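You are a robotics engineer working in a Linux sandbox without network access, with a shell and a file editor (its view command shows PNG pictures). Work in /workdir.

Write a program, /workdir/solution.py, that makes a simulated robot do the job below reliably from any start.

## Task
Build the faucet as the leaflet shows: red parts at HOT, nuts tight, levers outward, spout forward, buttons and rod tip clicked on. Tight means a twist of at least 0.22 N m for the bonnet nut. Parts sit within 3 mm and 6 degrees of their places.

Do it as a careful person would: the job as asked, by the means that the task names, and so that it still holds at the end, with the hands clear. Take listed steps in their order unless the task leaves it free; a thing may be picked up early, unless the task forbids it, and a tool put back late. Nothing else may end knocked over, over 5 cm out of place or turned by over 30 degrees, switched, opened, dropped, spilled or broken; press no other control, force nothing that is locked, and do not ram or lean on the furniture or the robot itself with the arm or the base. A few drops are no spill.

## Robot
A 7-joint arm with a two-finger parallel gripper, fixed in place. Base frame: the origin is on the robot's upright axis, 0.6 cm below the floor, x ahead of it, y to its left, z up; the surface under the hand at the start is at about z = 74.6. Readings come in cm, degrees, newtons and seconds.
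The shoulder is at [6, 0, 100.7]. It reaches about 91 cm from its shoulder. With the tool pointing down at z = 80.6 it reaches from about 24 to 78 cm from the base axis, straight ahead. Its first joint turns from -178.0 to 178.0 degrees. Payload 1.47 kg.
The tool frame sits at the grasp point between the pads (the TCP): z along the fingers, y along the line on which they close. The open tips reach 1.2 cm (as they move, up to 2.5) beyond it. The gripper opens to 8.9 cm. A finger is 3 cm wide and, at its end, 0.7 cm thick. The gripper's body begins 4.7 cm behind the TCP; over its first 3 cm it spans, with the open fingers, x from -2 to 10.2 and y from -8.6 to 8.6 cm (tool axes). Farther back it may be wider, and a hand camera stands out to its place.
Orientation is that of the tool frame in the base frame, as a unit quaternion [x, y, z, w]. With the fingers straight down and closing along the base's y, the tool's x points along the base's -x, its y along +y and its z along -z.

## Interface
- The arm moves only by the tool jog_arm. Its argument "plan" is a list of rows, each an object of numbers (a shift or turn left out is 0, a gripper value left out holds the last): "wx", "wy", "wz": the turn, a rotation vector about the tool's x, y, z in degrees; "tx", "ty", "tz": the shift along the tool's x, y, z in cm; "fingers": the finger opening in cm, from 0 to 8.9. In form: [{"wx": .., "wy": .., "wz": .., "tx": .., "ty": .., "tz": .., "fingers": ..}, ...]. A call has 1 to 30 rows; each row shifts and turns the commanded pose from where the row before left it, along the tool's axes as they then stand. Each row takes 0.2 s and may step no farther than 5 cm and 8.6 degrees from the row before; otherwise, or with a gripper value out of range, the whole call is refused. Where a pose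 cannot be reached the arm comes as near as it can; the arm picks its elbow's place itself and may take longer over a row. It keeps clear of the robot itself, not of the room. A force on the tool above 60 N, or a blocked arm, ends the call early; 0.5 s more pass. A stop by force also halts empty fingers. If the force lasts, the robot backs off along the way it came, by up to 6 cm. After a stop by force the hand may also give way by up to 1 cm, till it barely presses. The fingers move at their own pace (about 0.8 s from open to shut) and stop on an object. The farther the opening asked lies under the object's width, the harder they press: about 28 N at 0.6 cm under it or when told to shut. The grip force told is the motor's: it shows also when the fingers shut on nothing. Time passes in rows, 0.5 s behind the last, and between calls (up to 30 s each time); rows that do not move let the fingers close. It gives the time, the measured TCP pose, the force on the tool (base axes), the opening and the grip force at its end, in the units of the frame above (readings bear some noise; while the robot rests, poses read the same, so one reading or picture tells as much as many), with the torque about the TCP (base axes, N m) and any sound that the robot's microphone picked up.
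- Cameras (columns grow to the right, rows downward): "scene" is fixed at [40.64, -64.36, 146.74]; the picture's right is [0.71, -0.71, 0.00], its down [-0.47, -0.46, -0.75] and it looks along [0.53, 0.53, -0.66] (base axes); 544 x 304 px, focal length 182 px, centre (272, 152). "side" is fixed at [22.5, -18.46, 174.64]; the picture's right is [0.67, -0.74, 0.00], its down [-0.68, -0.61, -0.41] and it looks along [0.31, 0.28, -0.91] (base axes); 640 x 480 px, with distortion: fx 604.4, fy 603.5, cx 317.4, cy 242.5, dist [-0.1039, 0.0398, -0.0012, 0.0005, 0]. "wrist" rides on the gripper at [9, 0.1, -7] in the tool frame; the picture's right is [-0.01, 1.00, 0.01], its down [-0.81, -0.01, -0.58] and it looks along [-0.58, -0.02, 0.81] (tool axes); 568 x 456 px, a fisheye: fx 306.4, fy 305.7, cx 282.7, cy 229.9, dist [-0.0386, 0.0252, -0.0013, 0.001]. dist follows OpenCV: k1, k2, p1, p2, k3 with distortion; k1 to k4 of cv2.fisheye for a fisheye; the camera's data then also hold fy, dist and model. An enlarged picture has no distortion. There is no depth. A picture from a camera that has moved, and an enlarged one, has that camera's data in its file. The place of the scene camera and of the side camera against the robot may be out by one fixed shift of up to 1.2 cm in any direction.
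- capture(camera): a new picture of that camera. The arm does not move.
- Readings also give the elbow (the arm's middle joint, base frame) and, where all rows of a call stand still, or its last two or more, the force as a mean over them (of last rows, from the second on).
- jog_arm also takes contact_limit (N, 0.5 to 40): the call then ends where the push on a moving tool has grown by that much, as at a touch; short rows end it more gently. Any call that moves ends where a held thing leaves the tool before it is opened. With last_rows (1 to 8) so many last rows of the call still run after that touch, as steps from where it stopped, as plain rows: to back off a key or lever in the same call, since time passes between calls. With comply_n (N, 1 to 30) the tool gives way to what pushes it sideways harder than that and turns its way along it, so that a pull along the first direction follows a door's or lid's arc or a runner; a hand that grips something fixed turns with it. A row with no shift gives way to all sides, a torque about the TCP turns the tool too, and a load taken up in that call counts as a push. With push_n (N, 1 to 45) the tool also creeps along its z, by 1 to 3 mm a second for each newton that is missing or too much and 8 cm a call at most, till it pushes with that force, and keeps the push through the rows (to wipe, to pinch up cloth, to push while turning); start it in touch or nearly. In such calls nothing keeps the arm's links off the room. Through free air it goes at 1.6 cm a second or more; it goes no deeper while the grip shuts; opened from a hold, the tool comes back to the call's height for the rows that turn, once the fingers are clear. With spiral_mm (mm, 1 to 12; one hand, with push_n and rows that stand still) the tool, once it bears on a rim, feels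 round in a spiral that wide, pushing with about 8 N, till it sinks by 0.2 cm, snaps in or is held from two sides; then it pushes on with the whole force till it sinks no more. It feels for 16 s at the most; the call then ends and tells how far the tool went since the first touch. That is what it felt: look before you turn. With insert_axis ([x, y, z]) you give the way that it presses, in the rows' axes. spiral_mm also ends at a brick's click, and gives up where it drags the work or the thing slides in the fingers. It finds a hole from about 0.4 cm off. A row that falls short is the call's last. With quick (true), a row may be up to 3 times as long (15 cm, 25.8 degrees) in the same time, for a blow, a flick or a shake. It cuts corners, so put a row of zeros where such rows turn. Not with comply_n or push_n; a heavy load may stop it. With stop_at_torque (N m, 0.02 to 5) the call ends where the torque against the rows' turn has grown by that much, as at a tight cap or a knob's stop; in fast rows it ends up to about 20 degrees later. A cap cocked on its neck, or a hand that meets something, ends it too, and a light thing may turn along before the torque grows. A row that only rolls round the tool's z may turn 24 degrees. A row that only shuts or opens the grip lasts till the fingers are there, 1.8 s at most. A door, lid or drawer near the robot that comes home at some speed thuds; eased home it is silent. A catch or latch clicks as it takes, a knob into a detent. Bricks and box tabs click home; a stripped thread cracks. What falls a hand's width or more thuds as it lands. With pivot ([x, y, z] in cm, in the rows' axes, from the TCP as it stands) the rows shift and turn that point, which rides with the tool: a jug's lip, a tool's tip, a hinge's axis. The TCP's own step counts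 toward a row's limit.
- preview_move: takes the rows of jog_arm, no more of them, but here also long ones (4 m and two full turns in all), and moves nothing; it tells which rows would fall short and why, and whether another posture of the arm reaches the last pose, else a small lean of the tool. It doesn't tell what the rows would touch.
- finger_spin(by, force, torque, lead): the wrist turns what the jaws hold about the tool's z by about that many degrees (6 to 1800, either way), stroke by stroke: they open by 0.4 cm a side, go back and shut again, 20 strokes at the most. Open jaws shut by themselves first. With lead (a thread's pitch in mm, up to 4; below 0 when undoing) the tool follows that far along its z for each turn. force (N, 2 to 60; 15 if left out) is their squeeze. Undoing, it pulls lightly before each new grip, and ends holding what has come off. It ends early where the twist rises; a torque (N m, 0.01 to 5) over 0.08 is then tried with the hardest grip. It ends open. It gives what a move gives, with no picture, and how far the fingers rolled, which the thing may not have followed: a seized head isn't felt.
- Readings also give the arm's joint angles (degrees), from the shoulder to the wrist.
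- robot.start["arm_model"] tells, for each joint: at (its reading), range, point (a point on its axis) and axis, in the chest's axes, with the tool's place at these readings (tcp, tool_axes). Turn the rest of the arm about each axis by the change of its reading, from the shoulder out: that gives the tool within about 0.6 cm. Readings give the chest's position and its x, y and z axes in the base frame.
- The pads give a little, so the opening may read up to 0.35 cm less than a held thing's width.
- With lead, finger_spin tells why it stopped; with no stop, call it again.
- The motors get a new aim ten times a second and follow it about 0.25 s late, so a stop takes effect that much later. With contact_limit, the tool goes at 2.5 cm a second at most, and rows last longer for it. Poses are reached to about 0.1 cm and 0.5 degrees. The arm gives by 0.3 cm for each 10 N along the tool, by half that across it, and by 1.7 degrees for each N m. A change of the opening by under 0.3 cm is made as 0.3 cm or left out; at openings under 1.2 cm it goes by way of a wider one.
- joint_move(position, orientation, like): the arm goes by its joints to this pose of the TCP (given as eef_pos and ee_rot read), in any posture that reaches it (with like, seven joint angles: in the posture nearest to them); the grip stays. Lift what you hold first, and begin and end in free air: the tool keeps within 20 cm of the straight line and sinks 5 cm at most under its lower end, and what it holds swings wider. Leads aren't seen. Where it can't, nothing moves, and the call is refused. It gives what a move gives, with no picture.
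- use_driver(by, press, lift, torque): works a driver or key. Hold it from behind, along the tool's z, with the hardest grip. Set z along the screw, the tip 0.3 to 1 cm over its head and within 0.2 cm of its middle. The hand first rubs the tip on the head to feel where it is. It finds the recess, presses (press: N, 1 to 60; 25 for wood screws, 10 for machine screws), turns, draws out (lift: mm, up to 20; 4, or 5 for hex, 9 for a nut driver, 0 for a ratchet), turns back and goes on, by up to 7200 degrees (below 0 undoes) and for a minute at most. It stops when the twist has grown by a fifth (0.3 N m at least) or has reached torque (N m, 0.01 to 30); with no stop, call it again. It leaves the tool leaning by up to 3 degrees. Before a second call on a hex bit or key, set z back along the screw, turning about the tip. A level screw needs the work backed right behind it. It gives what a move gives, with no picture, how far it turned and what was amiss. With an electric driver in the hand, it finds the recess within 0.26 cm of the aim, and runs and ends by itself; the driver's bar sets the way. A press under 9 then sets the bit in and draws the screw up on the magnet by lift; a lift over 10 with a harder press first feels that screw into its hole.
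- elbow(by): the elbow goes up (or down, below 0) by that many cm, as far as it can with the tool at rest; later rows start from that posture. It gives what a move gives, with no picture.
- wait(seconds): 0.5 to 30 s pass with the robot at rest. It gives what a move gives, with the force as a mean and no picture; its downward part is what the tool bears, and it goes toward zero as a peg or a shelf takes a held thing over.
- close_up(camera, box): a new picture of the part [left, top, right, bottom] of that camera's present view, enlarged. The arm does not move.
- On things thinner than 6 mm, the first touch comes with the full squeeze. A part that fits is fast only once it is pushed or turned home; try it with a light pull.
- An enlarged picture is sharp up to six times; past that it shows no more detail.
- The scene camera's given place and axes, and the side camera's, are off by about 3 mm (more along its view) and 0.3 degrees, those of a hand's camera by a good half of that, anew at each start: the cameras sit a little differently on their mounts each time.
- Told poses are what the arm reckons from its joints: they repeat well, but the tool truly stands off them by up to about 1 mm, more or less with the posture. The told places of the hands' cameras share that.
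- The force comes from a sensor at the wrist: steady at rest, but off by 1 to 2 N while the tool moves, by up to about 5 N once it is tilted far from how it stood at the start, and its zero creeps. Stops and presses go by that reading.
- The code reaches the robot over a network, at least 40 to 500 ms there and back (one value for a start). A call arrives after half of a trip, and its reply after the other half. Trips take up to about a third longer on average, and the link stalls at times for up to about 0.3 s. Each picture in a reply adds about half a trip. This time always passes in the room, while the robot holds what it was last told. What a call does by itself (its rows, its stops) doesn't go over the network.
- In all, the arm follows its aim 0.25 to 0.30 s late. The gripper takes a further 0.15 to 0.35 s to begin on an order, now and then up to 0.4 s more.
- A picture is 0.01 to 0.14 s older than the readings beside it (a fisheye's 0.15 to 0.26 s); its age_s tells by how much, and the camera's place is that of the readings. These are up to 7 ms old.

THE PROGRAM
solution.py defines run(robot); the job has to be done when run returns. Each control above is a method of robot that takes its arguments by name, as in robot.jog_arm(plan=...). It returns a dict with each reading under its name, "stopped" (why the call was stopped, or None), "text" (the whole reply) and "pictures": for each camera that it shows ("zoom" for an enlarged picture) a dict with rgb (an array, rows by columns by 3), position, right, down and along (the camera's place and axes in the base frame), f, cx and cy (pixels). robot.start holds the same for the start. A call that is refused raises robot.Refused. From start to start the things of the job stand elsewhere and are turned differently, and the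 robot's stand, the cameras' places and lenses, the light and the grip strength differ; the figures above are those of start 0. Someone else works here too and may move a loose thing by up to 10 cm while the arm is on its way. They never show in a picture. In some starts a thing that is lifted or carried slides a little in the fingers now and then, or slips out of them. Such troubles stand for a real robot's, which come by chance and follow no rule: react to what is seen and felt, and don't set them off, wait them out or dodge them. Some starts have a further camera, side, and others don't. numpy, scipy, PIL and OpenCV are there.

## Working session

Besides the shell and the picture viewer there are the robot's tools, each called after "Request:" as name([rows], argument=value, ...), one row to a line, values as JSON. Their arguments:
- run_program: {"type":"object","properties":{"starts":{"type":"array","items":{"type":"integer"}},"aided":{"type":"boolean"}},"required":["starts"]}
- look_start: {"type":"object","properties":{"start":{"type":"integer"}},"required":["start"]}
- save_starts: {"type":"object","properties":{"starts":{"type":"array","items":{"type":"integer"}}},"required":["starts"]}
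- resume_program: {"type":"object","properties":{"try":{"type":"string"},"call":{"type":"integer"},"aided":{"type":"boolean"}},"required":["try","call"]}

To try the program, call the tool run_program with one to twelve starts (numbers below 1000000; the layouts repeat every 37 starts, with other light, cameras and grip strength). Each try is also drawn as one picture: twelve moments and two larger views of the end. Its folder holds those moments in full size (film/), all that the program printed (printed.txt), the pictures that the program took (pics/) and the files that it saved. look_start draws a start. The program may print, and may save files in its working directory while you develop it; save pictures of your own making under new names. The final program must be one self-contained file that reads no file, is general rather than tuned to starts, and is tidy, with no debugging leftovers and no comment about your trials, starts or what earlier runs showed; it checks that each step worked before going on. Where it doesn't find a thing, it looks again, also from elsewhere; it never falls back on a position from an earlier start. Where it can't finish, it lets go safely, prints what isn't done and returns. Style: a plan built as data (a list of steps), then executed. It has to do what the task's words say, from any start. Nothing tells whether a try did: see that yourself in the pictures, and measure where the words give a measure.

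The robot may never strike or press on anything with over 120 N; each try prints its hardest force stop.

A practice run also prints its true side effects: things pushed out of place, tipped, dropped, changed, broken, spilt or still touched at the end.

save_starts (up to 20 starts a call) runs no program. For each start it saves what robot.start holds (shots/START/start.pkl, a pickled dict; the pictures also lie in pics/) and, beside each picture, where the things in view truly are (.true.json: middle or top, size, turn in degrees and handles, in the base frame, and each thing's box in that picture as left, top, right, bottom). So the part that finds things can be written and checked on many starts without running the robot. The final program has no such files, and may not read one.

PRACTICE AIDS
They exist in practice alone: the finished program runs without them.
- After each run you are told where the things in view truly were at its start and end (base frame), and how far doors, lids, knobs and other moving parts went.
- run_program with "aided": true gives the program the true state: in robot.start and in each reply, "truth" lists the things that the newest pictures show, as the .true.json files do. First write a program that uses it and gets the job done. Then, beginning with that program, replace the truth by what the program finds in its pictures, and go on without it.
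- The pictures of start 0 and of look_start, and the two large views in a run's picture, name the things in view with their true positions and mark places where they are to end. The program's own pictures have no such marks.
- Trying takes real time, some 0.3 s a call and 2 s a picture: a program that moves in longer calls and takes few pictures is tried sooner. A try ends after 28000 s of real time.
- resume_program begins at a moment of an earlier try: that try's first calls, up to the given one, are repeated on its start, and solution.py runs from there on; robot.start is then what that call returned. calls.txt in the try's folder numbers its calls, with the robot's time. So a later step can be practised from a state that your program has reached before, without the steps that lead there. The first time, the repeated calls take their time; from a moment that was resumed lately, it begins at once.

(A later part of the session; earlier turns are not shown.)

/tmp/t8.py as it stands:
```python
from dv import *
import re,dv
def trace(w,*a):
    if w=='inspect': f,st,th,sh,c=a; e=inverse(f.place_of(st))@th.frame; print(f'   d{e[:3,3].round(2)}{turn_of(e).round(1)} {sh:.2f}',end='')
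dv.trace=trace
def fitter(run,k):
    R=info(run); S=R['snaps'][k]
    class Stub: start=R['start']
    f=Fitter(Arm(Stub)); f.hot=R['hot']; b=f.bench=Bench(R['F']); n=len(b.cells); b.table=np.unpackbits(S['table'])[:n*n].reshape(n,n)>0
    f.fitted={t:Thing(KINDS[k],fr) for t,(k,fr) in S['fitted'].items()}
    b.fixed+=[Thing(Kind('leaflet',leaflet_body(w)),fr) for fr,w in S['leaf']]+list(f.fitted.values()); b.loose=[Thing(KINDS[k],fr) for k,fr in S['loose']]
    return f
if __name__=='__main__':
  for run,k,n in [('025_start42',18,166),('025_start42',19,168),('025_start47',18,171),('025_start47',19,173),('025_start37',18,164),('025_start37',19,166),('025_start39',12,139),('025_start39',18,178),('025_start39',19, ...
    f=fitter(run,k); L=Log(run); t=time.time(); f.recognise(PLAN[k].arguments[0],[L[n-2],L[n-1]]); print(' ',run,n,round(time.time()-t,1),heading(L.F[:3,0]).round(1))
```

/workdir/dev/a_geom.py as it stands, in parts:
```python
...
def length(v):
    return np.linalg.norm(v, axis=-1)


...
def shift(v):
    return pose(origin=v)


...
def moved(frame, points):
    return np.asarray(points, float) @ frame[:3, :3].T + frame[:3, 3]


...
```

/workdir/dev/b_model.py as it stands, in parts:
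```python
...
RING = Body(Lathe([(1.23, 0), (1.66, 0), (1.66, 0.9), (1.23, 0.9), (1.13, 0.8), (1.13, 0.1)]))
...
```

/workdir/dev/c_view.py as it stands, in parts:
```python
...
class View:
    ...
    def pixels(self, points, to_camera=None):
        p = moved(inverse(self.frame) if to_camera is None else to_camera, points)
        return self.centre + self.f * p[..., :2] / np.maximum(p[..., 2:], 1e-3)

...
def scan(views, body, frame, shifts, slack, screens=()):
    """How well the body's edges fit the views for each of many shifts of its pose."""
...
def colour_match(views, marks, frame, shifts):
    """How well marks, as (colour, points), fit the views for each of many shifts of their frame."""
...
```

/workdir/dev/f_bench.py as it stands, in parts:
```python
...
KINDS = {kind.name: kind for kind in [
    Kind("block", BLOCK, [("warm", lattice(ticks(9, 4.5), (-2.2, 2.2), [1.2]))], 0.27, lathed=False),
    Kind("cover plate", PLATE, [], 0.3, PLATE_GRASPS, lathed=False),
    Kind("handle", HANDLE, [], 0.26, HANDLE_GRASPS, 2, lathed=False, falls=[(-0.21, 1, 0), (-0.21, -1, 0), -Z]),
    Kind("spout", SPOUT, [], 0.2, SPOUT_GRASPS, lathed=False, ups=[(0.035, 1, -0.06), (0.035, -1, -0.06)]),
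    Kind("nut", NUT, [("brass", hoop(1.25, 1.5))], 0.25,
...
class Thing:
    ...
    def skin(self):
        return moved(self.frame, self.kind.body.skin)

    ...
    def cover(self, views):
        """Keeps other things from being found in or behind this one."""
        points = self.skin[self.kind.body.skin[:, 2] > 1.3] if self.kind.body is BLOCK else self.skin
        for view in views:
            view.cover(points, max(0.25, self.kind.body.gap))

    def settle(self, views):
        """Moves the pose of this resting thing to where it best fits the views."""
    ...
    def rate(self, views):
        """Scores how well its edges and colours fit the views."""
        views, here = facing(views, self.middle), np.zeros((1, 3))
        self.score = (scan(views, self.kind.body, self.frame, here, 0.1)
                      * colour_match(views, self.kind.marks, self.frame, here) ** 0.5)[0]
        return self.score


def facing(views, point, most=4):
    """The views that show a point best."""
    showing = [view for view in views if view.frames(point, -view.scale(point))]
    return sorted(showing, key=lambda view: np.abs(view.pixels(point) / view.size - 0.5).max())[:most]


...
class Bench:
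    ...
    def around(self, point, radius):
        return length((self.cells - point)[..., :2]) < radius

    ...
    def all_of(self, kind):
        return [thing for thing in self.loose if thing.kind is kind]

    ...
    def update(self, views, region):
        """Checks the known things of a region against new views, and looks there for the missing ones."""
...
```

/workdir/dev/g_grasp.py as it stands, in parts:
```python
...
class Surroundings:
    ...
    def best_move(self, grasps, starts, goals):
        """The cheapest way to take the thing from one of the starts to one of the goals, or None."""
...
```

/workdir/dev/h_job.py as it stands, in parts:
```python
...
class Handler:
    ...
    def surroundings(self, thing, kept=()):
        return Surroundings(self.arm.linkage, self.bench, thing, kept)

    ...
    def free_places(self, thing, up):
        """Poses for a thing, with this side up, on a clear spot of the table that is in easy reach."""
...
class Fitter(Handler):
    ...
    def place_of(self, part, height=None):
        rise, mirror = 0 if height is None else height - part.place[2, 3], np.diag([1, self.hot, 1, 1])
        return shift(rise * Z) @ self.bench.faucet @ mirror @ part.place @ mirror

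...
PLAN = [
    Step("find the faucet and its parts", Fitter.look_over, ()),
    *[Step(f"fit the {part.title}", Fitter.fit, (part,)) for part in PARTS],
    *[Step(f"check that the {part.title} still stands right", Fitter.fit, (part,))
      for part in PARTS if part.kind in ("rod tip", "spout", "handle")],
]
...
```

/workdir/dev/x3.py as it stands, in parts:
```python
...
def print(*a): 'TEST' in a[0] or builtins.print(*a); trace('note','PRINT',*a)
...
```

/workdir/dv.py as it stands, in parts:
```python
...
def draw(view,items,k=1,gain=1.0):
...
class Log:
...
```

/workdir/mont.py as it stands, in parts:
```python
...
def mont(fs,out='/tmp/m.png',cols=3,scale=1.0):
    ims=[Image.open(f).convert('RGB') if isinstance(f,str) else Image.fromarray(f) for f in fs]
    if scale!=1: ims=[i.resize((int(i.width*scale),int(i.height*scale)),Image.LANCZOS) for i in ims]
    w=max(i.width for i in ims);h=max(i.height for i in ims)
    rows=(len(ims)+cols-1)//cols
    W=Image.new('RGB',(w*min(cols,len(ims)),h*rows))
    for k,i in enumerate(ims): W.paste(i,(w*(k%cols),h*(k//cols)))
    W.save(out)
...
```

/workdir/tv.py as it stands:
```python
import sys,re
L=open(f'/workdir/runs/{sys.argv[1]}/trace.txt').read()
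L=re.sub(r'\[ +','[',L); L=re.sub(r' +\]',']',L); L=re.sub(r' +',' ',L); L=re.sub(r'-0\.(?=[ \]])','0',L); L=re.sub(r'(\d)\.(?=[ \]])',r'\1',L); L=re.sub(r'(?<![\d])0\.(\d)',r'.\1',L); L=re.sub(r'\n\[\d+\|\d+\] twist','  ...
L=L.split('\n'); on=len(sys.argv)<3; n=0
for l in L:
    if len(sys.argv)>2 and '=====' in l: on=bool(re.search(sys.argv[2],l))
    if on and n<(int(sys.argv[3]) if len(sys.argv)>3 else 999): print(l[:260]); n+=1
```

Request:
run_program(starts=[44,46,40,43,48,45,41])

```text
start 44: the program ran to its end; ended at 2266 s after 1437 calls; force stops 0; side effects: none; picture: runs/026_start44/film.png
truly, at the start (base frame, cm): cover plate middle [32.8, 31.5, 75.0], turned -98.0 degrees; valve seat middle [20.7, 46.5, 74.8], turned -21.0 degrees; hot cartridge middle [64.9, 29.6, 77.7], turned 54.0 degrees; faucet handle middle [25.5, 59.6, 77.3], turned -130.0 degrees; valve seat middle [46.5, 22.6, 74.8], turned -59.0 degrees; cold cartridge middle [58.5, 16.4, 76.5], turned -56.0 degrees; faucet handle middle [41.3, 50.0, 77.3], turned -133.0 degrees; spout ring middle [59.6, 52.1, 74.6], turned -25.0 degrees; spout middle [82.2, 24.6, 75.5], turned 100.0 degrees; lift rod middle [65.0, 27.3, 78.9], turned -21.0 degrees; bonnet nut middle [49.5, 15.7, 74.9], turned -48.0 degrees; hot index button middle [28.2, 49.5, 74.9], turned -107.0 degrees; bonnet nut middle [18.7, 51.4, 74.9], turned -99.0 degrees; cold index button middle [10.5, 51.8, 74.9], turned 46.0 degrees; lift rod tip middle [49.8, 28.5, 75.0], turned -166.0 degrees; parts block middle [66.5, 29.8, 76.0], turned -56.0 degrees
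truly, at the end (base frame, cm): cover plate middle [41.4, 42.4, 78.0], turned -45.0 degrees; valve seat middle [37.2, 45.5, 79.0], turned -44.0 degrees; hot cartridge middle [37.3, 45.6, 82.2], turned 24.0 degrees; faucet handle middle [35.5, 47.4, 82.1], turned 135.0 degrees; cold cartridge middle [44.5, 38.4, 82.2], turned -26.0 degrees; faucet handle middle [46.4, 36.6, 82.1], turned -43.0 degrees; spout ring middle [40.9, 41.9, 79.4], turned -25.0 degrees; spout middle [38.0, 39.1, 85.9], turned -45.0 degrees; lift rod middle [42.7, 43.8, 80.7], turned -6.0 degrees; bonnet nut middle [44.5, 38.4, 81.3], turned -51.0 degrees; hot index button middle [37.2, 45.6, 85.5], turned 165.0 degrees; bonnet nut middle [37.3, 45.5, 81.3], turned -103.0 degrees; cold index button middle [44.6, 38.4, 85.5], turned -30.0 degrees; lift rod tip middle [42.7, 43.8, 84.3], turned -108.0 degrees; parts block middle [66.5, 29.8, 76.0], turned -56.0 degrees
cover plate: the part slipped out of the fingers
done

start 46: the program ran to its end; ended at 2016 s after 1653 calls; force stops 0; side effects: none; picture: runs/026_start46/film.png
truly, at the start (base frame, cm): cover plate middle [32.6, 33.6, 74.8], turned 144.0 degrees; valve seat middle [43.3, 31.5, 74.6], turned -66.0 degrees; hot cartridge middle [38.1, 21.9, 76.3], turned -123.0 degrees; faucet handle middle [24.5, 77.6, 77.0], turned -171.0 degrees; valve seat middle [56.2, 30.1, 74.6], turned -154.0 degrees; cold cartridge middle [39.8, 57.7, 76.3], turned 161.0 degrees; faucet handle middle [11.9, 69.5, 77.0], turned -125.0 degrees; spout ring middle [43.9, 25.3, 74.3], turned -162.0 degrees; spout middle [68.0, 18.9, 75.2], turned -118.0 degrees; lift rod middle [70.7, 27.0, 78.7], turned 50.0 degrees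; bonnet nut middle [29.0, 51.0, 74.7], turned -33.0 degrees; hot index button middle [50.7, 30.0, 74.7], turned -119.0 degrees; bonnet nut middle [13.3, 59.3, 74.7], turned -120.0 degrees; cold index button middle [26.3, 44.6, 74.7], turned -165.0 degrees; lift rod tip middle [22.9, 47.6, 74.8], turned -126.0 degrees
truly, at the end (base frame, cm): cover plate middle [42.3, 45.4, 77.8], turned -46.0 degrees; valve seat middle [38.2, 48.5, 78.8], turned -93.0 degrees; hot cartridge middle [38.2, 48.5, 81.9], turned -24.0 degrees; faucet handle middle [36.4, 50.4, 81.9], turned 134.0 degrees; valve seat middle [45.3, 41.1, 78.8], turned -140.0 degrees; cold cartridge middle [45.3, 41.2, 81.9], turned 144.0 degrees; faucet handle middle [47.1, 39.4, 81.9], turned -46.0 degrees; spout ring middle [41.8, 44.9, 79.1], turned -153.0 degrees; spout middle [38.9, 42.1, 85.7], turned -46.0 degrees; lift rod middle [43.6, 46.7, 80.5], turned -57.0 degrees; bonnet nut middle [38.2, 48.6, 81.1], turned -150.0 degrees; hot index button middle [38.2, 48.6, 85.2], turned -105.0 degrees; bonnet nut middle [45.3, 41.2, 81.1], turned -137.0 degrees; cold index button middle [45.3, 41.2, 85.2], turned 119.0 degrees; lift rod tip middle [43.6, 46.7, 84.0], turned -172.0 degrees; parts block middle [71.1, 30.3, 75.8], turned -51.0 degrees
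HOT cartridge: the arm was stopped (stopped in row 1: the arm was blocked; the commanded pose is now the measured one)
HOT cartridge: the red cartridge has slipped
done

start 40: the program ran to its end; ended at 1811 s after 1194 calls; force stops 0; side effects: none; picture: runs/026_start40/film.png
truly, at the start (base frame, cm): cover plate middle [31.5, 0.1, 74.6], turned -88.0 degrees; valve seat middle [35.0, -21.0, 74.4], turned 82.0 degrees; hot cartridge middle [40.9, -25.1, 76.1], turned 81.0 degrees; faucet handle middle [54.5, 20.6, 76.8], turned 115.0 degrees; valve seat middle [32.7, -13.9, 74.4], turned -13.0 degrees; cold cartridge middle [44.0, -11.5, 76.1], turned -100.0 degrees; faucet handle middle [60.5, 0.5, 76.8], turned -116.0 degrees; spout ring middle [55.9, 32.4, 74.1], turned 15.0 degrees; spout middle [49.4, -27.8, 75.3], turned 75.0 degrees; lift rod middle [55.0, -15.5, 78.5], turned -129.0 degrees; bonnet nut middle [33.3, -25.6, 74.5], turned -8.0 degrees; hot index button middle [31.0, 22.1, 74.5], turned -103.0 degrees; bonnet nut middle [38.0, 15.8, 74.5], turned -107.0 degrees; cold index button middle [27.8, -22.2, 74.5], turned -167.0 degrees; lift rod tip middle [44.7, 24.0, 74.6], turned 93.0 degrees; parts block middle [56.3, -15.3, 75.6], turned -101.0 degrees
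truly, at the end (base frame, cm): cover plate middle [45.4, 0.2, 77.6], turned -90.0 degrees; valve seat middle [44.8, -4.9, 78.6], turned 156.0 degrees; hot cartridge middle [44.8, 5.3, 81.7], turned 126.0 degrees; faucet handle middle [44.8, -7.4, 81.7], turned -90.0 degrees; valve seat middle [44.7, 5.3, 78.6], turned 25.0 degrees; cold cartridge middle [44.8, -4.9, 81.7], turned -10.0 degrees; faucet handle middle [44.7, 7.9, 81.7], turned 91.0 degrees; spout ring middle [44.7, 0.2, 78.9], turned -15.0 degrees; spout middle [40.7, 0.2, 85.4], turned -90.0 degrees; lift rod middle [47.3, 0.2, 80.3], turned -113.0 degrees; bonnet nut middle [44.7, -4.9, 80.9], turned 66.0 degrees; hot index button middle [44.7, 5.3, 85.0], turned -103.0 degrees; bonnet nut middle [44.7, 5.3, 80.9], turned -106.0 degrees; cold index button middle [44.8, -5.0, 85.0], turned -167.0 degrees; lift rod tip middle [47.3, 0.2, 83.8], turned 33.0 degrees; parts block middle [56.3, -15.3, 75.6], turned -101.0 degrees
HOT button: the red button is no longer where it was
done

start 43: the program ran to its end; ended at 1582 s after 1297 calls; force stops 0; side effects: none; picture: runs/026_start43/film.png
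truly, at the start (base frame, cm): cover plate middle [41.3, 21.3, 74.3], turned 105.0 degrees; valve seat middle [24.1, 44.8, 74.1], turned -30.0 degrees; hot cartridge middle [65.3, 35.0, 75.8], turned -87.0 degrees; faucet handle middle [36.4, 64.0, 76.6], turned 50.0 degrees; valve seat middle [54.2, 10.4, 74.1], turned -88.0 degrees; cold cartridge middle [55.5, 51.8, 75.8], turned -41.0 degrees; faucet handle middle [17.4, 53.9, 76.6], turned 166.0 degrees; spout ring middle [55.6, 46.8, 73.9], turned -50.0 degrees; spout middle [75.5, 15.1, 74.8], turned -62.0 degrees; lift rod middle [79.1, 21.9, 78.2], turned 34.0 degrees; bonnet nut middle [51.1, 50.0, 74.3], turned -19.0 degrees; hot index button middle [56.8, 4.3, 74.2], turned -150.0 degrees; bonnet nut middle [60.5, 9.0, 74.3], turned -133.0 degrees; cold index button middle [38.1, 52.5, 74.2], turned -38.0 degrees; lift rod tip middle [61.7, 48.1, 74.4], turned -143.0 degrees
truly, at the end (base frame, cm): cover plate middle [48.1, 34.1, 77.3], turned -50.0 degrees; valve seat middle [44.3, 37.6, 78.3], turned -60.0 degrees; hot cartridge middle [44.3, 37.6, 81.5], turned -79.0 degrees; faucet handle middle [42.7, 39.5, 81.5], turned 131.0 degrees; valve seat middle [50.9, 29.8, 78.3], turned -60.0 degrees; cold cartridge middle [50.9, 29.8, 81.5], turned -46.0 degrees; faucet handle middle [52.6, 27.8, 81.5], turned -51.0 degrees; spout ring middle [47.6, 33.8, 78.7], turned -56.0 degrees; spout middle [44.5, 31.1, 85.2], turned -50.0 degrees; lift rod middle [49.6, 35.4, 80.1], turned 58.0 degrees; bonnet nut middle [44.3, 37.6, 80.6], turned -43.0 degrees; hot index button middle [44.3, 37.7, 84.8], turned -65.0 degrees; bonnet nut middle [50.9, 29.8, 80.6], turned -137.0 degrees; cold index button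 middle [51.0, 29.8, 84.8], turned -88.0 degrees; lift rod tip middle [49.6, 35.4, 83.6], turned -103.0 degrees; parts block middle [79.0, 25.6, 75.3], turned -57.0 degrees
done

start 48: the program ran to its end; ended at 1846 s after 1391 calls; force stops 0; side effects: none; picture: runs/026_start48/film.png
truly, at the start (base frame, cm): cover plate middle [24.0, 33.1, 74.0], turned -4.0 degrees; valve seat middle [48.9, 10.5, 73.8], turned -116.0 degrees; hot cartridge middle [44.3, 47.5, 75.5], turned 89.0 degrees; faucet handle middle [28.3, 61.2, 76.3], turned 127.0 degrees; valve seat middle [46.6, 6.9, 73.8], turned 8.0 degrees; cold cartridge middle [54.7, 51.5, 75.5], turned -49.0 degrees; faucet handle middle [45.6, 58.1, 76.3], turned 85.0 degrees; spout ring middle [59.4, 29.0, 73.6], turned -25.0 degrees; spout middle [78.1, 13.0, 74.4], turned -163.0 degrees; lift rod middle [69.8, 26.9, 77.9], turned 76.0 degrees; bonnet nut middle [16.7, 63.3, 73.9], turned 135.0 degrees; hot index button middle [49.3, 20.4, 73.9], turned 139.0 degrees; bonnet nut middle [27.5, 49.8, 73.9], turned -59.0 degrees; cold index button middle [49.4, 41.0, 73.9], turned -5.0 degrees; lift rod tip middle [35.9, 43.2, 74.0], turned -147.0 degrees; parts block middle [70.2, 28.3, 75.0], turned -62.0 degrees
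truly, at the end (base frame, cm): cover plate middle [44.9, 35.0, 77.0], turned -49.0 degrees; valve seat middle [41.0, 38.4, 78.0], turned -113.0 degrees; hot cartridge middle [41.0, 38.5, 81.1], turned 85.0 degrees; faucet handle middle [49.4, 28.8, 81.1], turned -49.0 degrees; valve seat middle [47.7, 30.7, 78.0], turned 35.0 degrees; cold cartridge middle [47.7, 30.7, 81.1], turned -173.0 degrees; faucet handle middle [39.4, 40.4, 81.1], turned 130.0 degrees; spout ring middle [44.3, 34.5, 78.4], turned -14.0 degrees; spout middle [41.3, 31.9, 84.9], turned -49.0 degrees; lift rod middle [46.3, 36.3, 79.7], turned 87.0 degrees; bonnet nut middle [47.7, 30.7, 80.3], turned 72.0 degrees; hot index button middle [41.0, 38.5, 84.4], turned -165.0 degrees; bonnet nut middle [41.0, 38.4, 80.3], turned -48.0 degrees; cold index button middle [47.7, 30.7, 84.4], turned -12.0 degrees; lift rod tip middle [46.3, 36.3, 83.2], turned 43.0 degrees; parts block middle [70.2, 28.3, 75.0], turned -62.0 degrees
done

start 45: the program ran to its end; ended at 1334 s after 1058 calls; force stops 0; side effects: none; picture: runs/026_start45/film.png
truly, at the start (base frame, cm): cover plate middle [38.0, 28.2, 74.9], turned -92.0 degrees; valve seat middle [59.7, 15.4, 74.7], turned -16.0 degrees; hot cartridge middle [74.2, 10.9, 76.4], turned -77.0 degrees; faucet handle middle [27.9, 67.0, 77.2], turned 117.0 degrees; valve seat middle [26.1, 39.6, 74.7], turned 63.0 degrees; cold cartridge middle [47.2, 59.1, 76.4], turned -104.0 degrees; faucet handle middle [14.8, 55.9, 77.2], turned 0.0 degrees; spout ring middle [76.7, 14.9, 74.5], turned 150.0 degrees; spout middle [73.3, 18.1, 75.5], turned -16.0 degrees; lift rod middle [63.2, 24.3, 78.8], turned 119.0 degrees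; bonnet nut middle [22.4, 47.7, 74.8], turned -47.0 degrees; hot index button middle [53.7, 15.3, 74.8], turned 21.0 degrees; bonnet nut middle [25.2, 57.2, 74.8], turned -77.0 degrees; cold index button middle [50.5, 22.1, 74.8], turned 130.0 degrees; lift rod tip middle [51.7, 42.8, 74.9], turned -133.0 degrees
truly, at the end (base frame, cm): cover plate middle [46.0, 39.8, 77.9], turned -48.0 degrees; valve seat middle [49.0, 35.6, 78.9], turned 2.0 degrees; hot cartridge middle [42.2, 43.2, 82.1], turned 53.0 degrees; faucet handle middle [27.9, 67.0, 77.2], turned 117.0 degrees; valve seat middle [42.2, 43.2, 78.9], turned 66.0 degrees; cold cartridge middle [49.0, 35.5, 82.1], turned -124.0 degrees; faucet handle middle [14.8, 55.9, 77.2], turned 0.0 degrees; spout ring middle [76.7, 14.9, 74.5], turned 150.0 degrees; spout middle [73.3, 18.1, 75.5], turned -16.0 degrees; lift rod middle [47.5, 41.1, 80.6], turned 130.0 degrees; bonnet nut middle [42.2, 43.2, 81.2], turned -52.0 degrees; hot index button middle [53.7, 15.3, 74.8], turned 21.0 degrees; bonnet nut middle [49.0, 35.5, 81.2], turned -66.0 degrees; cold index button middle [50.5, 22.1, 74.8], turned 130.0 degrees; lift rod tip middle [47.5, 41.1, 84.2], turned -152.0 degrees; parts block middle [61.8, 24.9, 75.9], turned -45.0 degrees
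COLD cartridge: the arm was stopped (stopped in row 1: the arm was blocked; the commanded pose is now the measured one)
FAILED no ring was found

start 41: the program ran to its end; ended at 2580 s after 1903 calls; force stops 0; side effects: fa button1 on the floor; picture: runs/026_start41/film.png
truly, at the start (base frame, cm): cover plate middle [25.5, 28.1, 74.9], turned -19.0 degrees; valve seat middle [48.3, 17.9, 74.7], turned 129.0 degrees; hot cartridge middle [67.1, 15.2, 76.3], turned -88.0 degrees; faucet handle middle [26.1, 50.2, 77.1], turned 10.0 degrees; valve seat middle [16.4, 41.3, 74.7], turned 151.0 degrees; cold cartridge middle [51.7, 30.0, 76.3], turned -7.0 degrees; faucet handle middle [17.6, 56.0, 77.1], turned 166.0 degrees; spout ring middle [38.1, 50.0, 74.4], turned 63.0 degrees; spout middle [56.9, 23.0, 75.3], turned -146.0 degrees; lift rod middle [61.1, 32.0, 78.8], turned -146.0 degrees; bonnet nut middle [14.0, 46.9, 74.8], turned -41.0 degrees; hot index button middle [37.8, 14.2, 74.8], turned 19.0 degrees; bonnet nut middle [9.8, 38.7, 74.8], turned 169.0 degrees; cold index button middle [39.0, 24.2, 74.8], turned -54.0 degrees; lift rod tip middle [3.7, 53.1, 74.9], turned 90.0 degrees; parts block middle [58.9, 35.0, 75.8], turned -37.0 degrees
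truly, at the end (base frame, cm): cover plate middle [33.9, 38.2, 77.9], turned -42.0 degrees; valve seat middle [37.2, 34.4, 78.9], turned 152.0 degrees; hot cartridge middle [29.7, 41.2, 82.0], turned -40.0 degrees; faucet handle middle [39.2, 32.7, 82.0], turned -42.0 degrees; cold cartridge middle [37.3, 34.4, 82.0], turned 12.0 degrees; faucet handle middle [27.7, 42.9, 82.0], turned 138.0 degrees; spout ring middle [33.5, 37.8, 79.2], turned 63.0 degrees; spout middle [30.7, 34.8, 85.7], turned -43.0 degrees; lift rod middle [35.2, 39.7, 80.6], turned -126.0 degrees; bonnet nut middle [29.6, 41.2, 81.2], turned -96.0 degrees; hot index button middle [29.6, 41.2, 85.3], turned 83.0 degrees; bonnet nut middle [37.3, 34.4, 81.2], turned 94.0 degrees; cold index button middle [6.2, -121.0, 0.9], turned 43.0 degrees; lift rod tip middle [35.2, 39.8, 84.1], turned 33.0 degrees
HOT handle: the handle has slipped
HOT handle: the handle can't be taken in a way that fits
COLD button: the blue button has slipped
FAILED no blue button was found
```

```bash
cd /workdir; python3 tv.py 026_start41 'HOT handle|COLD button' | cut -c1-150 | head -60; python3 tv.py 026_start46 'HOT cartridge' | cut -c1-170; python3 tv.py 026_start45 'COLD cartridge|ring' | cut -c1-170; head -1 runs/026_start45/trace.txt
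```

```text
[117|909] ===== 12 HOT handle 1245.9 1265 70
[119|917] take handle sc.55 s0 @[4.3 13.8 .1] cost 1.2+.8+.7 lean15 to[0 5 2] []
[120|923] sighted handle d[-.09 .04 0] .68 
[121|928] sighted handle d[-.07 0 .01] .53 
[121|940] PRINT HOT handle: the handle has slipped
[126|967] inspect d[.05 .47 .95][-.1 -.1 161.9] .08 col1.00
[126|967] inspect d[.23 .48 3.02][21.8 3.6 155] .15 col1.00
[130|983] take handle sc.46 s2 @[13.3 16.7 -1.1] cost 5.0+.9+.2 lean90 to[0 -32 -1] []
[131|988] sighted handle d[-.09 .04 -.02] .62 
[132|991] sighted handle d[-.14 -.02 -.1] .60 
[133|1005] hold kept[0 .02 .02][-.3 0 .1] .66 slid[-.02 .02 .04][-.2 0 .2] .66
[135|1023] take handle sc.46 s2 @[-1.3 -28.1 -1.4] cost 5.0+.2+.2 lean90 to[-4 -51 -1] []
[136|1029] sighted handle d[-.1 0 -.06] .58 
[137|1032] sighted handle d[-.14 -.07 -.08] .63 
[138|1045] hold kept[.01 .01 -.09][-.2 2.3 -.1] .60 slid[.14 -.01 -.17][.6 3.3 -.6] .69
[140|1063] take handle sc.43 s2 @[-3.1 -47.1 -1.4] cost 5.0+.2+.2 lean90 to[-1 -31 -1] []
[141|1069] sighted handle d[-.07 .03 0] .56 
[142|1075] sighted handle d[-.17 .01 -.07] .60 
[143|1090] hold kept[-.03 .01 0][0 -.1 .1] .64 slid[-.01 .01 -.01][-.1 -.2 .1] .64
[145|1108] take handle sc.46 s2 @[-2 -27.2 -1.4] cost 5.0+.4+.2 lean90 to[-4 -50 -1] []
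[146|1114] sighted handle d[-.09 -.02 .01] .57 
[147|1117] sighted handle d[-.13 -.06 -.06] .62 
[148|1130] hold kept[-.03 .01 0][.2 -.1 -.2] .62 slid[-.02 .01 -.01][.2 -.2 -.2] .62
[150|1148] take handle sc.45 s2 @[-3.3 -46.3 -1.3] cost 5.0+.4+.2 lean90 to[-1 -30 -1] []
[151|1154] sighted handle d[-.06 -.04 -.03] .51 
[152|1160] sighted handle d[-.09 .01 -.11] .51 
[153|1174] hold kept[-.02 .01 -.03][-.1 0 -.1] .70 slid[-.01 .01 -.05][-.1 0 -.1] .70
[155|1192] take handle sc.45 s2 @[-2.7 -26.5 -1.5] cost 5.0+.2+.2 lean90 to[-4 -49 -1] []
[156|1198] sighted handle d[-.1 .01 .01] .58 
[157|1204] sighted handle d[-.13 -.08 -.07] .61 
[158|1218] hold kept[-.03 .01 0][0 0 -.1] .63 slid[-.02 .01 -.01][0 0 -.1] .62
[160|1236] take handle sc.44 s2 @[-3.3 -45.7 -1.3] cost 5.0+.6+.2 lean90 to[-1 -30 -1] []
[161|1242] sighted handle d[-.01 -.03 .1] .50 
[162|1248] sighted handle d[0 0 -.06] .40 
[163|1261] hold kept[-.11 .02 .07][-.3 -.4 .2] .60 slid[-.13 .02 .09][-.2 -.3 .2] .62
[163|1270] PRINT HOT handle: the handle can't be taken in a way that fits
[168|1295] inspect d[.01 .5 .36][.1 -.1 164.6] .11 col1.00
[168|1295] inspect d[.26 .45 3][21.2 4.2 155.1] .15 col1.00
[170|1304] take handle sc.54 s0 @[-.2 34.1 .1] cost .8+.9+.8 lean15 to[0 5 2] []
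[171|1310] sighted handle d[.02 0 .01] .70 
[172|1313] sighted handle d[.01 .02 .01] .60 
[173|1327] hold kept[.07 .02 -.01][-.1 .6 -.3] .67 slid[.07 .02 -.01][-.1 .6 -.3] .67
[174|1329] host nut d[-.02 -.03 0] .71
[174|1347] sunk left -.04 at[.11 5.09 1.86] F[-2 -3 17]
[176|1360] inspect d[.02 -.1 -.04][-.1 0 .1] .68 col1.00
[204|1617] ===== 15 COLD button 2251.7 2342 241
[206|1625] take blue button sc.61 s0 @[-6.4 -13.2 -2.2] cost .8+.1+2.7 lean15 to[0 -5 8] []
[207|1631] sighted blue button d[-.05 .04 0] .85 
[208|1635] sighted blue button d[.01 .03 0] .79 
[208|1640] ! jog_arm thud, thud, thud, thud [.1 1.3 1.3] w .0
[208|1641] ! joint_move thud [.2 1.4 1.3] w .0
[208|1649] PRINT COLD button: the blue button has slipped
[213|1675] inspect d[.21 -.05 -.16][0 0 0] .21 col.00
[213|1675] inspect d[.36 .12 -.11][6 -5.6 0] .31 col.00
[213|1675] search 0 blue button
[216|1689] search 1 blue button
[234|1777] search 2 blue button
[237|1794] search 3 blue button
[255|1884] search 4 blue button
[258|1902] search 5 blue button
[47|288] ===== 4 HOT cartridge 330.1 370 48
[49|297] take red cartridge sc.56 s0 @[-18.5 -14.1 -.6] cost .0+.2+.2 lean0 to[0 5 3] []
[50|303] sighted red cartridge d[-.02 -.02 0] .79 
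[51|307] sighted red cartridge d[0 0 0] .78 
[52|327] hold kept[-.06 0 .01][.3 0 0] .67 slid[-.06 0 0][.3 0 0] .67
[53|329] host posts d[-.02 .01 0] .83
[53|354] ! jog_arm stopped in row 1: the arm was blocked; the commanded pose is now the measured one [-1.8 -2.5 2.5] w 1.49
[53|354] PRINT HOT cartridge: the arm was stopped (stopped in row 1: the arm was blocked; the commanded pose is now the measured one)
[54|367] hold kept[-.16 0 -.01][0 -1.2 0] .70 slid[-.11 0 -.11][0 -2 0] .72
[56|385] inspect d[.09 -.12 -.18][.1 0 0] .20 col.00
[56|385] inspect d[.23 -.48 -.07][-17.7 -5.3 .1] .23 col.00
[58|393] take red cartridge sc.55 s0 @[-8.4 -48.5 -.7] cost .0+.2+.2 lean0 to[0 5 3] []
[59|399] sighted red cartridge d[-.11 .07 .01] .73 
[60|402] sighted red cartridge d[-.02 0 .01] .72 
[60|415] PRINT HOT cartridge: the red cartridge has slipped
[65|440] inspect d[.22 -.17 -.24][0 0 0] .22 col.00
[65|440] inspect d[.22 -.51 -.08][-18.4 -4.8 .2] .23 col.00
[65|440] search 0 red cartridge
[68|453] search 1 red cartridge
[87|544] take red cartridge sc.49 s2 @[7 -14.8 -2] cost 5.0+.8+.1 lean90 to[-7 -47 -2] []
[88|550] sighted red cartridge d[-.03 -.01 -.06] .79 
[89|556] sighted red cartridge d[-.01 .03 -.01] .76 
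[90|574] hold kept[.04 -.01 .01][0 .2 0] .67 slid[.01 -.01 .05][0 0 0] .67
[92|591] take red cartridge sc.54 s1 @[-8.4 -48.8 -1.7] cost 3.2+6.0+.9 lean15 to[0 5 3] []
[93|598] sighted red cartridge d[-.04 0 0] .76 
[94|602] sighted red cartridge d[0 0 -.05] .74 
[95|619] hold kept[.09 .01 .03][-.3 .4 0] .62 slid[.04 .02 .11][-.3 1 0] .66
[96|621] host posts d[-.04 -.01 0] .89
[96|645] sunk left -.11 at[.13 5.13 2.49] F[-2 -3 53]
[98|663] inspect d[.04 -.01 -.01][0 .8 0] .60 col.89
[55|376] ===== 5 COLD cartridge 430.0 487 47
[57|385] take blue cartridge sc.56 s0 @[14.3 13.7 -.6] cost .8+.3+1.0 lean15 to[0 -5 3] []
[58|390] sighted blue cartridge d[.02 -.04 0] .70 
[59|396] sighted blue cartridge d[0 0 0] .69 
[60|416] hold kept[.04 -.02 .01][-.1 .2 0] .64 slid[-.02 -.02 .11][-.1 .6 0] .65
[61|418] host posts d[.01 -.03 0] .79
[61|440] ! jog_arm stopped in row 1: the arm was blocked; the commanded pose is now the measured one [-1.7 -1.2 3] w 1.48
[61|440] PRINT COLD cartridge: the arm was stopped (stopped in row 1: the arm was blocked; the commanded pose is now the measured one)
[62|450] hold kept[.08 0 .02][.2 1.2 0] .62 slid[.02 0 .11][.2 1.7 0] .63
[64|466] inspect d[.01 .24 -.13][0 0 0] .18 col.00
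[64|466] inspect d[.18 .56 -.14][17.8 .1 0] .21 col.00
[66|474] take blue cartridge sc.56 s0 @[-9.2 -38.3 -.6] cost .0+.2+.2 lean0 to[0 -5 3] []
[67|480] sighted blue cartridge d[0 .01 0] .74 
[68|483] sighted blue cartridge d[-.01 -.01 0] .73 
[69|494] hold kept[-.01 0 .02][-.2 -.2 0] .64 slid[-.04 -.01 .08][-.1 .3 0] .65
[70|496] host posts d[.02 -.02 0] .84
[70|518] sunk left -.20 at[.16 -5.14 2.4] F[-2 -2 50]
[72|534] inspect d[.07 .02 -.01][.1 -.1 0] .53 col.91
[110|842] ===== 10 spout ring 1100.6 1133 65
[110|842] search 0 ring
[113|855] search 1 ring
[131|946] search 2 ring
[134|960] search 3 ring
[151|1042] search 4 ring
[154|1057] search 5 ring
[154|1057] PRINT FAILED no ring was found

[25|118] faucet [45.58 39.41 77.06] 41.51732044988617 1 block 0.51 cover p 0.64 handle 0.53 handle 0.51 spout 0.40 nut 0.65 red but 0.55 nut 0.52 blue bu 0.50 red car 0.41 blue ca 0.40 seat 0.56 seat 0.54 rod 0.45 rod tip 0.38
```

```bash
cd /workdir && sed -n '1634,1650p' runs/026_start41/calls.txt | tr '\n' ';'; echo; sed -n '927,941p' runs/026_start41/calls.txt | tr '\n' ';'; echo; sed -n '401,416p' runs/026_start46/calls.txt | tr '\n' ';'; echo; python3 tv.py 026_start44 'cover' | cut -c1-150; head -3 runs/026_start41/calls.txt; grep -h "sunk.*5[0-9]\.\]\|sunk.*4[0-9]\.\]" runs/02[56]*/trace.txt | wc -l;  grep -h -A6 "take .* cartridge" runs/02[56]*/trace.txt | grep sunk | sed -E 's/.*left ([-0-9.]+).*F(.*)/\1 \2/' | tr '\n' ' '
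```

```text
1634 2274.8 s jog_arm;1635 2274.9 s close_up;1636 2276.3 s jog_arm;1637 2278.0 s jog_arm;1638 2279.9 s jog_arm;1639 2281.3 s joint_move;1640 2282.2 s jog_arm;1641 2283.4 s joint_move;1642 2284.6 s joint_move;1643 2285.9 s joint_move;1644 2287.1 s joint_move;1645 2288.3 s joint_move;1646 2289.5 s joint_move;1647 2290.8 s joint_move;1648 2292.0 s joint_move;1649 2296.7 s jog_arm;1650 2297.9 s jog_arm;
927 1271.5 s jog_arm;928 1271.7 s close_up;929 1273.8 s jog_arm;930 1275.6 s jog_arm;931 1276.9 s jog_arm;932 1278.1 s joint_move;933 1279.8 s joint_move;934 1280.7 s jog_arm;935 1281.9 s joint_move;936 1283.1 s joint_move;937 1284.3 s joint_move;938 1285.5 s joint_move;939 1286.8 s joint_move;940 1291.6 s jog_arm;941 1293.7 s jog_arm;
401 448.7 s jog_arm;402 448.8 s close_up;403 450.3 s jog_arm;404 451.9 s jog_arm;405 453.2 s jog_arm;406 455.0 s joint_move;407 456.1 s joint_move;408 457.1 s joint_move;409 458.4 s joint_move;410 460.0 s jog_arm;411 460.9 s joint_move;412 461.8 s joint_move;413 462.8 s joint_move;414 463.6 s joint_move;415 465.0 s jog_arm;416 466.4 s jog_arm;
[25|117] ===== 1 cover plate 193.6 237 39
[27|126] take handle sc.50 s0 @[6.1 5.4 .2] cost .0+.4+.4 lean0 to[-5 -47 -3] []
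[28|132] sighted handle d[0 .01 0] .73 
[29|136] sighted handle d[.02 -.02 0] .74 
[30|149] hold kept[-.04 .01 .03][0 -.3 .2] .85 slid[-.04 .01 .04][0 -.2 .2] .85
[32|169] take cover plate sc.62 s0 @[-13 -1.6 -2.1] cost .0+.2+3.4 lean0 to[0 0 0] []
[33|175] sighted cover plate d[-.01 -.01 .03] .92 
[34|179] sighted cover plate d[0 0 -.01] .91 
[34|181] PRINT cover plate: the part slipped out of the fingers
[39|204] take cover plate sc.62 s0 @[-13.1 -1.6 -2.1] cost .0+.1+3.4 lean0 to[0 0 0] []
[40|210] sighted cover plate d[.02 .01 .03] .92 
[41|216] sighted cover plate d[-.01 -.02 .02] .91 
[42|232] hold kept[-.01 .02 .02][0 0 0] .74 slid[-.01 .02 .03][0 0 0] .74
[43|234] host posts d[.04 -.01 0] .28
[43|257] sunk left .01 at[.1 -.02 .01] F[0 0 10]
[45|271] inspect d[-.03 -.04 0][.1 0 0] .75 col1.00
1 0.8 s jog_arm
2 2.8 s joint_move
3 4.8 s joint_move
26
-0.14 [-3. -2. 51.] -0.18 [-4. -0. 49.] -0.19 [-1. -4. 49.] -0.19 [-2. -4. 52.] -0.18 [-3. -4. 48.] -0.16 [-3. -4. 49.] -0.13 [-2. -3. 51.] -0.18 [-5. -5. 52.] -0.22 [-3. -3. 49.] -0.15 [-3. -3. 52.] -0.16 [-4.  0. 48.] 0.02 [-5.  2. 48.] -0.01 [-5.  0. 49.] -0.02 [-6.  0. 51.] -0.13 [-2. -3. 50.] -0.09 [-5. -4. 52.] -0.20 [-4. -4. 52.] -0.03 [-3. -2. 50.] -0.23 [-3. -4. 50.] -0.23 [-2. -2. 49.] -0.18 [-2. -2. 51.] -0.20 [-2. -2. 50.] -0.11 [-2. -3. 53.] -0.21 [-2. -3. 50.] -0.15 [-2. -3. 50.] 0.03 [-5. -4. 50.] 
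```

```bash
cd /workdir && python3 tv.py 026_start41 'COLD handle' | grep take | cut -c1-150; grep -h -A7 "take .* cartridge" runs/02[1256]*/trace.txt | grep -c snap; ./py - <<'E'
exec(open('/tmp/t8.py').read().split("if __name__")[0])
run='026_start45'; f=fitter(run,1); L=Log(run); V=[L[i] for i in range(7,25)]+[L[i] for i in range(113,131)]
b=f.bench
for t in b.fixed+b.loose: t.cover(V)
t=Thing(KINDS['ring'],shift([76.7,14.9,b.level]))
for W in (V[:18],V[18:]):
    t.settle(W); print(t.middle,t.rate(W),scan(facing(W,t.middle),RING,t.frame,np.zeros((1,3)),.1),colour_match(facing(W,t.middle),t.kind.marks,t.frame,np.zeros((1,3))))
ims=[]
for v in facing(V[:18],t.middle):
    u=v.pixels(t.middle).astype(int).clip(70,498); ims.append(draw(v,[(RING,t.frame)],2)[2*u[1]-140:2*u[1]+140,2*u[0]-140:2*u[0]+140])
mont(ims,cols=4)
run='026_start41'; f=fitter(run,12); L=Log(run); b=f.bench; k=KINDS['handle']; b.upset.add(k)
b.loose.remove(min(b.all_of(k),key=lambda t:length(t.middle-L.F[:3,3])))
at=moved(L.F,[-1.3,-28.1,-1.4]); b.update([L[133],L[134]],b.around(at,11)); t=b.loose[-1]; print(t.kind.name,t.frame[2,:3],t.skin[:,2].min()-b.level)
S=f.surroundings(t); g=[f.place_of(PLAN[12].arguments[0])]
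for up in (k.sides[2],t.frame[2,:3]):
    print([m and round(m.cost) for p in f.free_places(t,up) for m in [S.best_move(k.firm_grasps,[p],g)]],[m and round(m.cost) for p in f.free_places(t,up) for m in [S.best_move(k.grasps,[p],f.free_places(t,Z))]])
E
```

```text
[178|1369] take handle sc.46 s2 @[-2.3 -26.2 -1.4] cost 5.0+.2+.2 lean90 to[-4 -49 -1] []
[183|1409] take handle sc.43 s2 @[-3.6 -45.4 -1.9] cost 7.2+4.0+5.1 lean60 to[-4 29 -3] []
[188|1464] take handle sc.57 s0 @[-2.4 30.9 .2] cost .8+.7+.9 lean15 to[0 -5 2] []
0
[76.738 15.    74.508] 0.2151264199960631 [0.443] [0.236]
[76.739 14.973 74.498] 0.14878410689282529 [0.418] [0.127]
handle [-0.205 -0.979 -0.013] -0.07532068436354677
[None, None, None, None, None, None, None, None, None, None, None, None] [14, 14, 14, 14, 14, 14, 14, 14, None, None, None, 14]
[None, None, None, None, None, None, None, None, None, None, None, None] [14, 14, 14, None, 14, 14, 14, 14, None, None, None, None]
```

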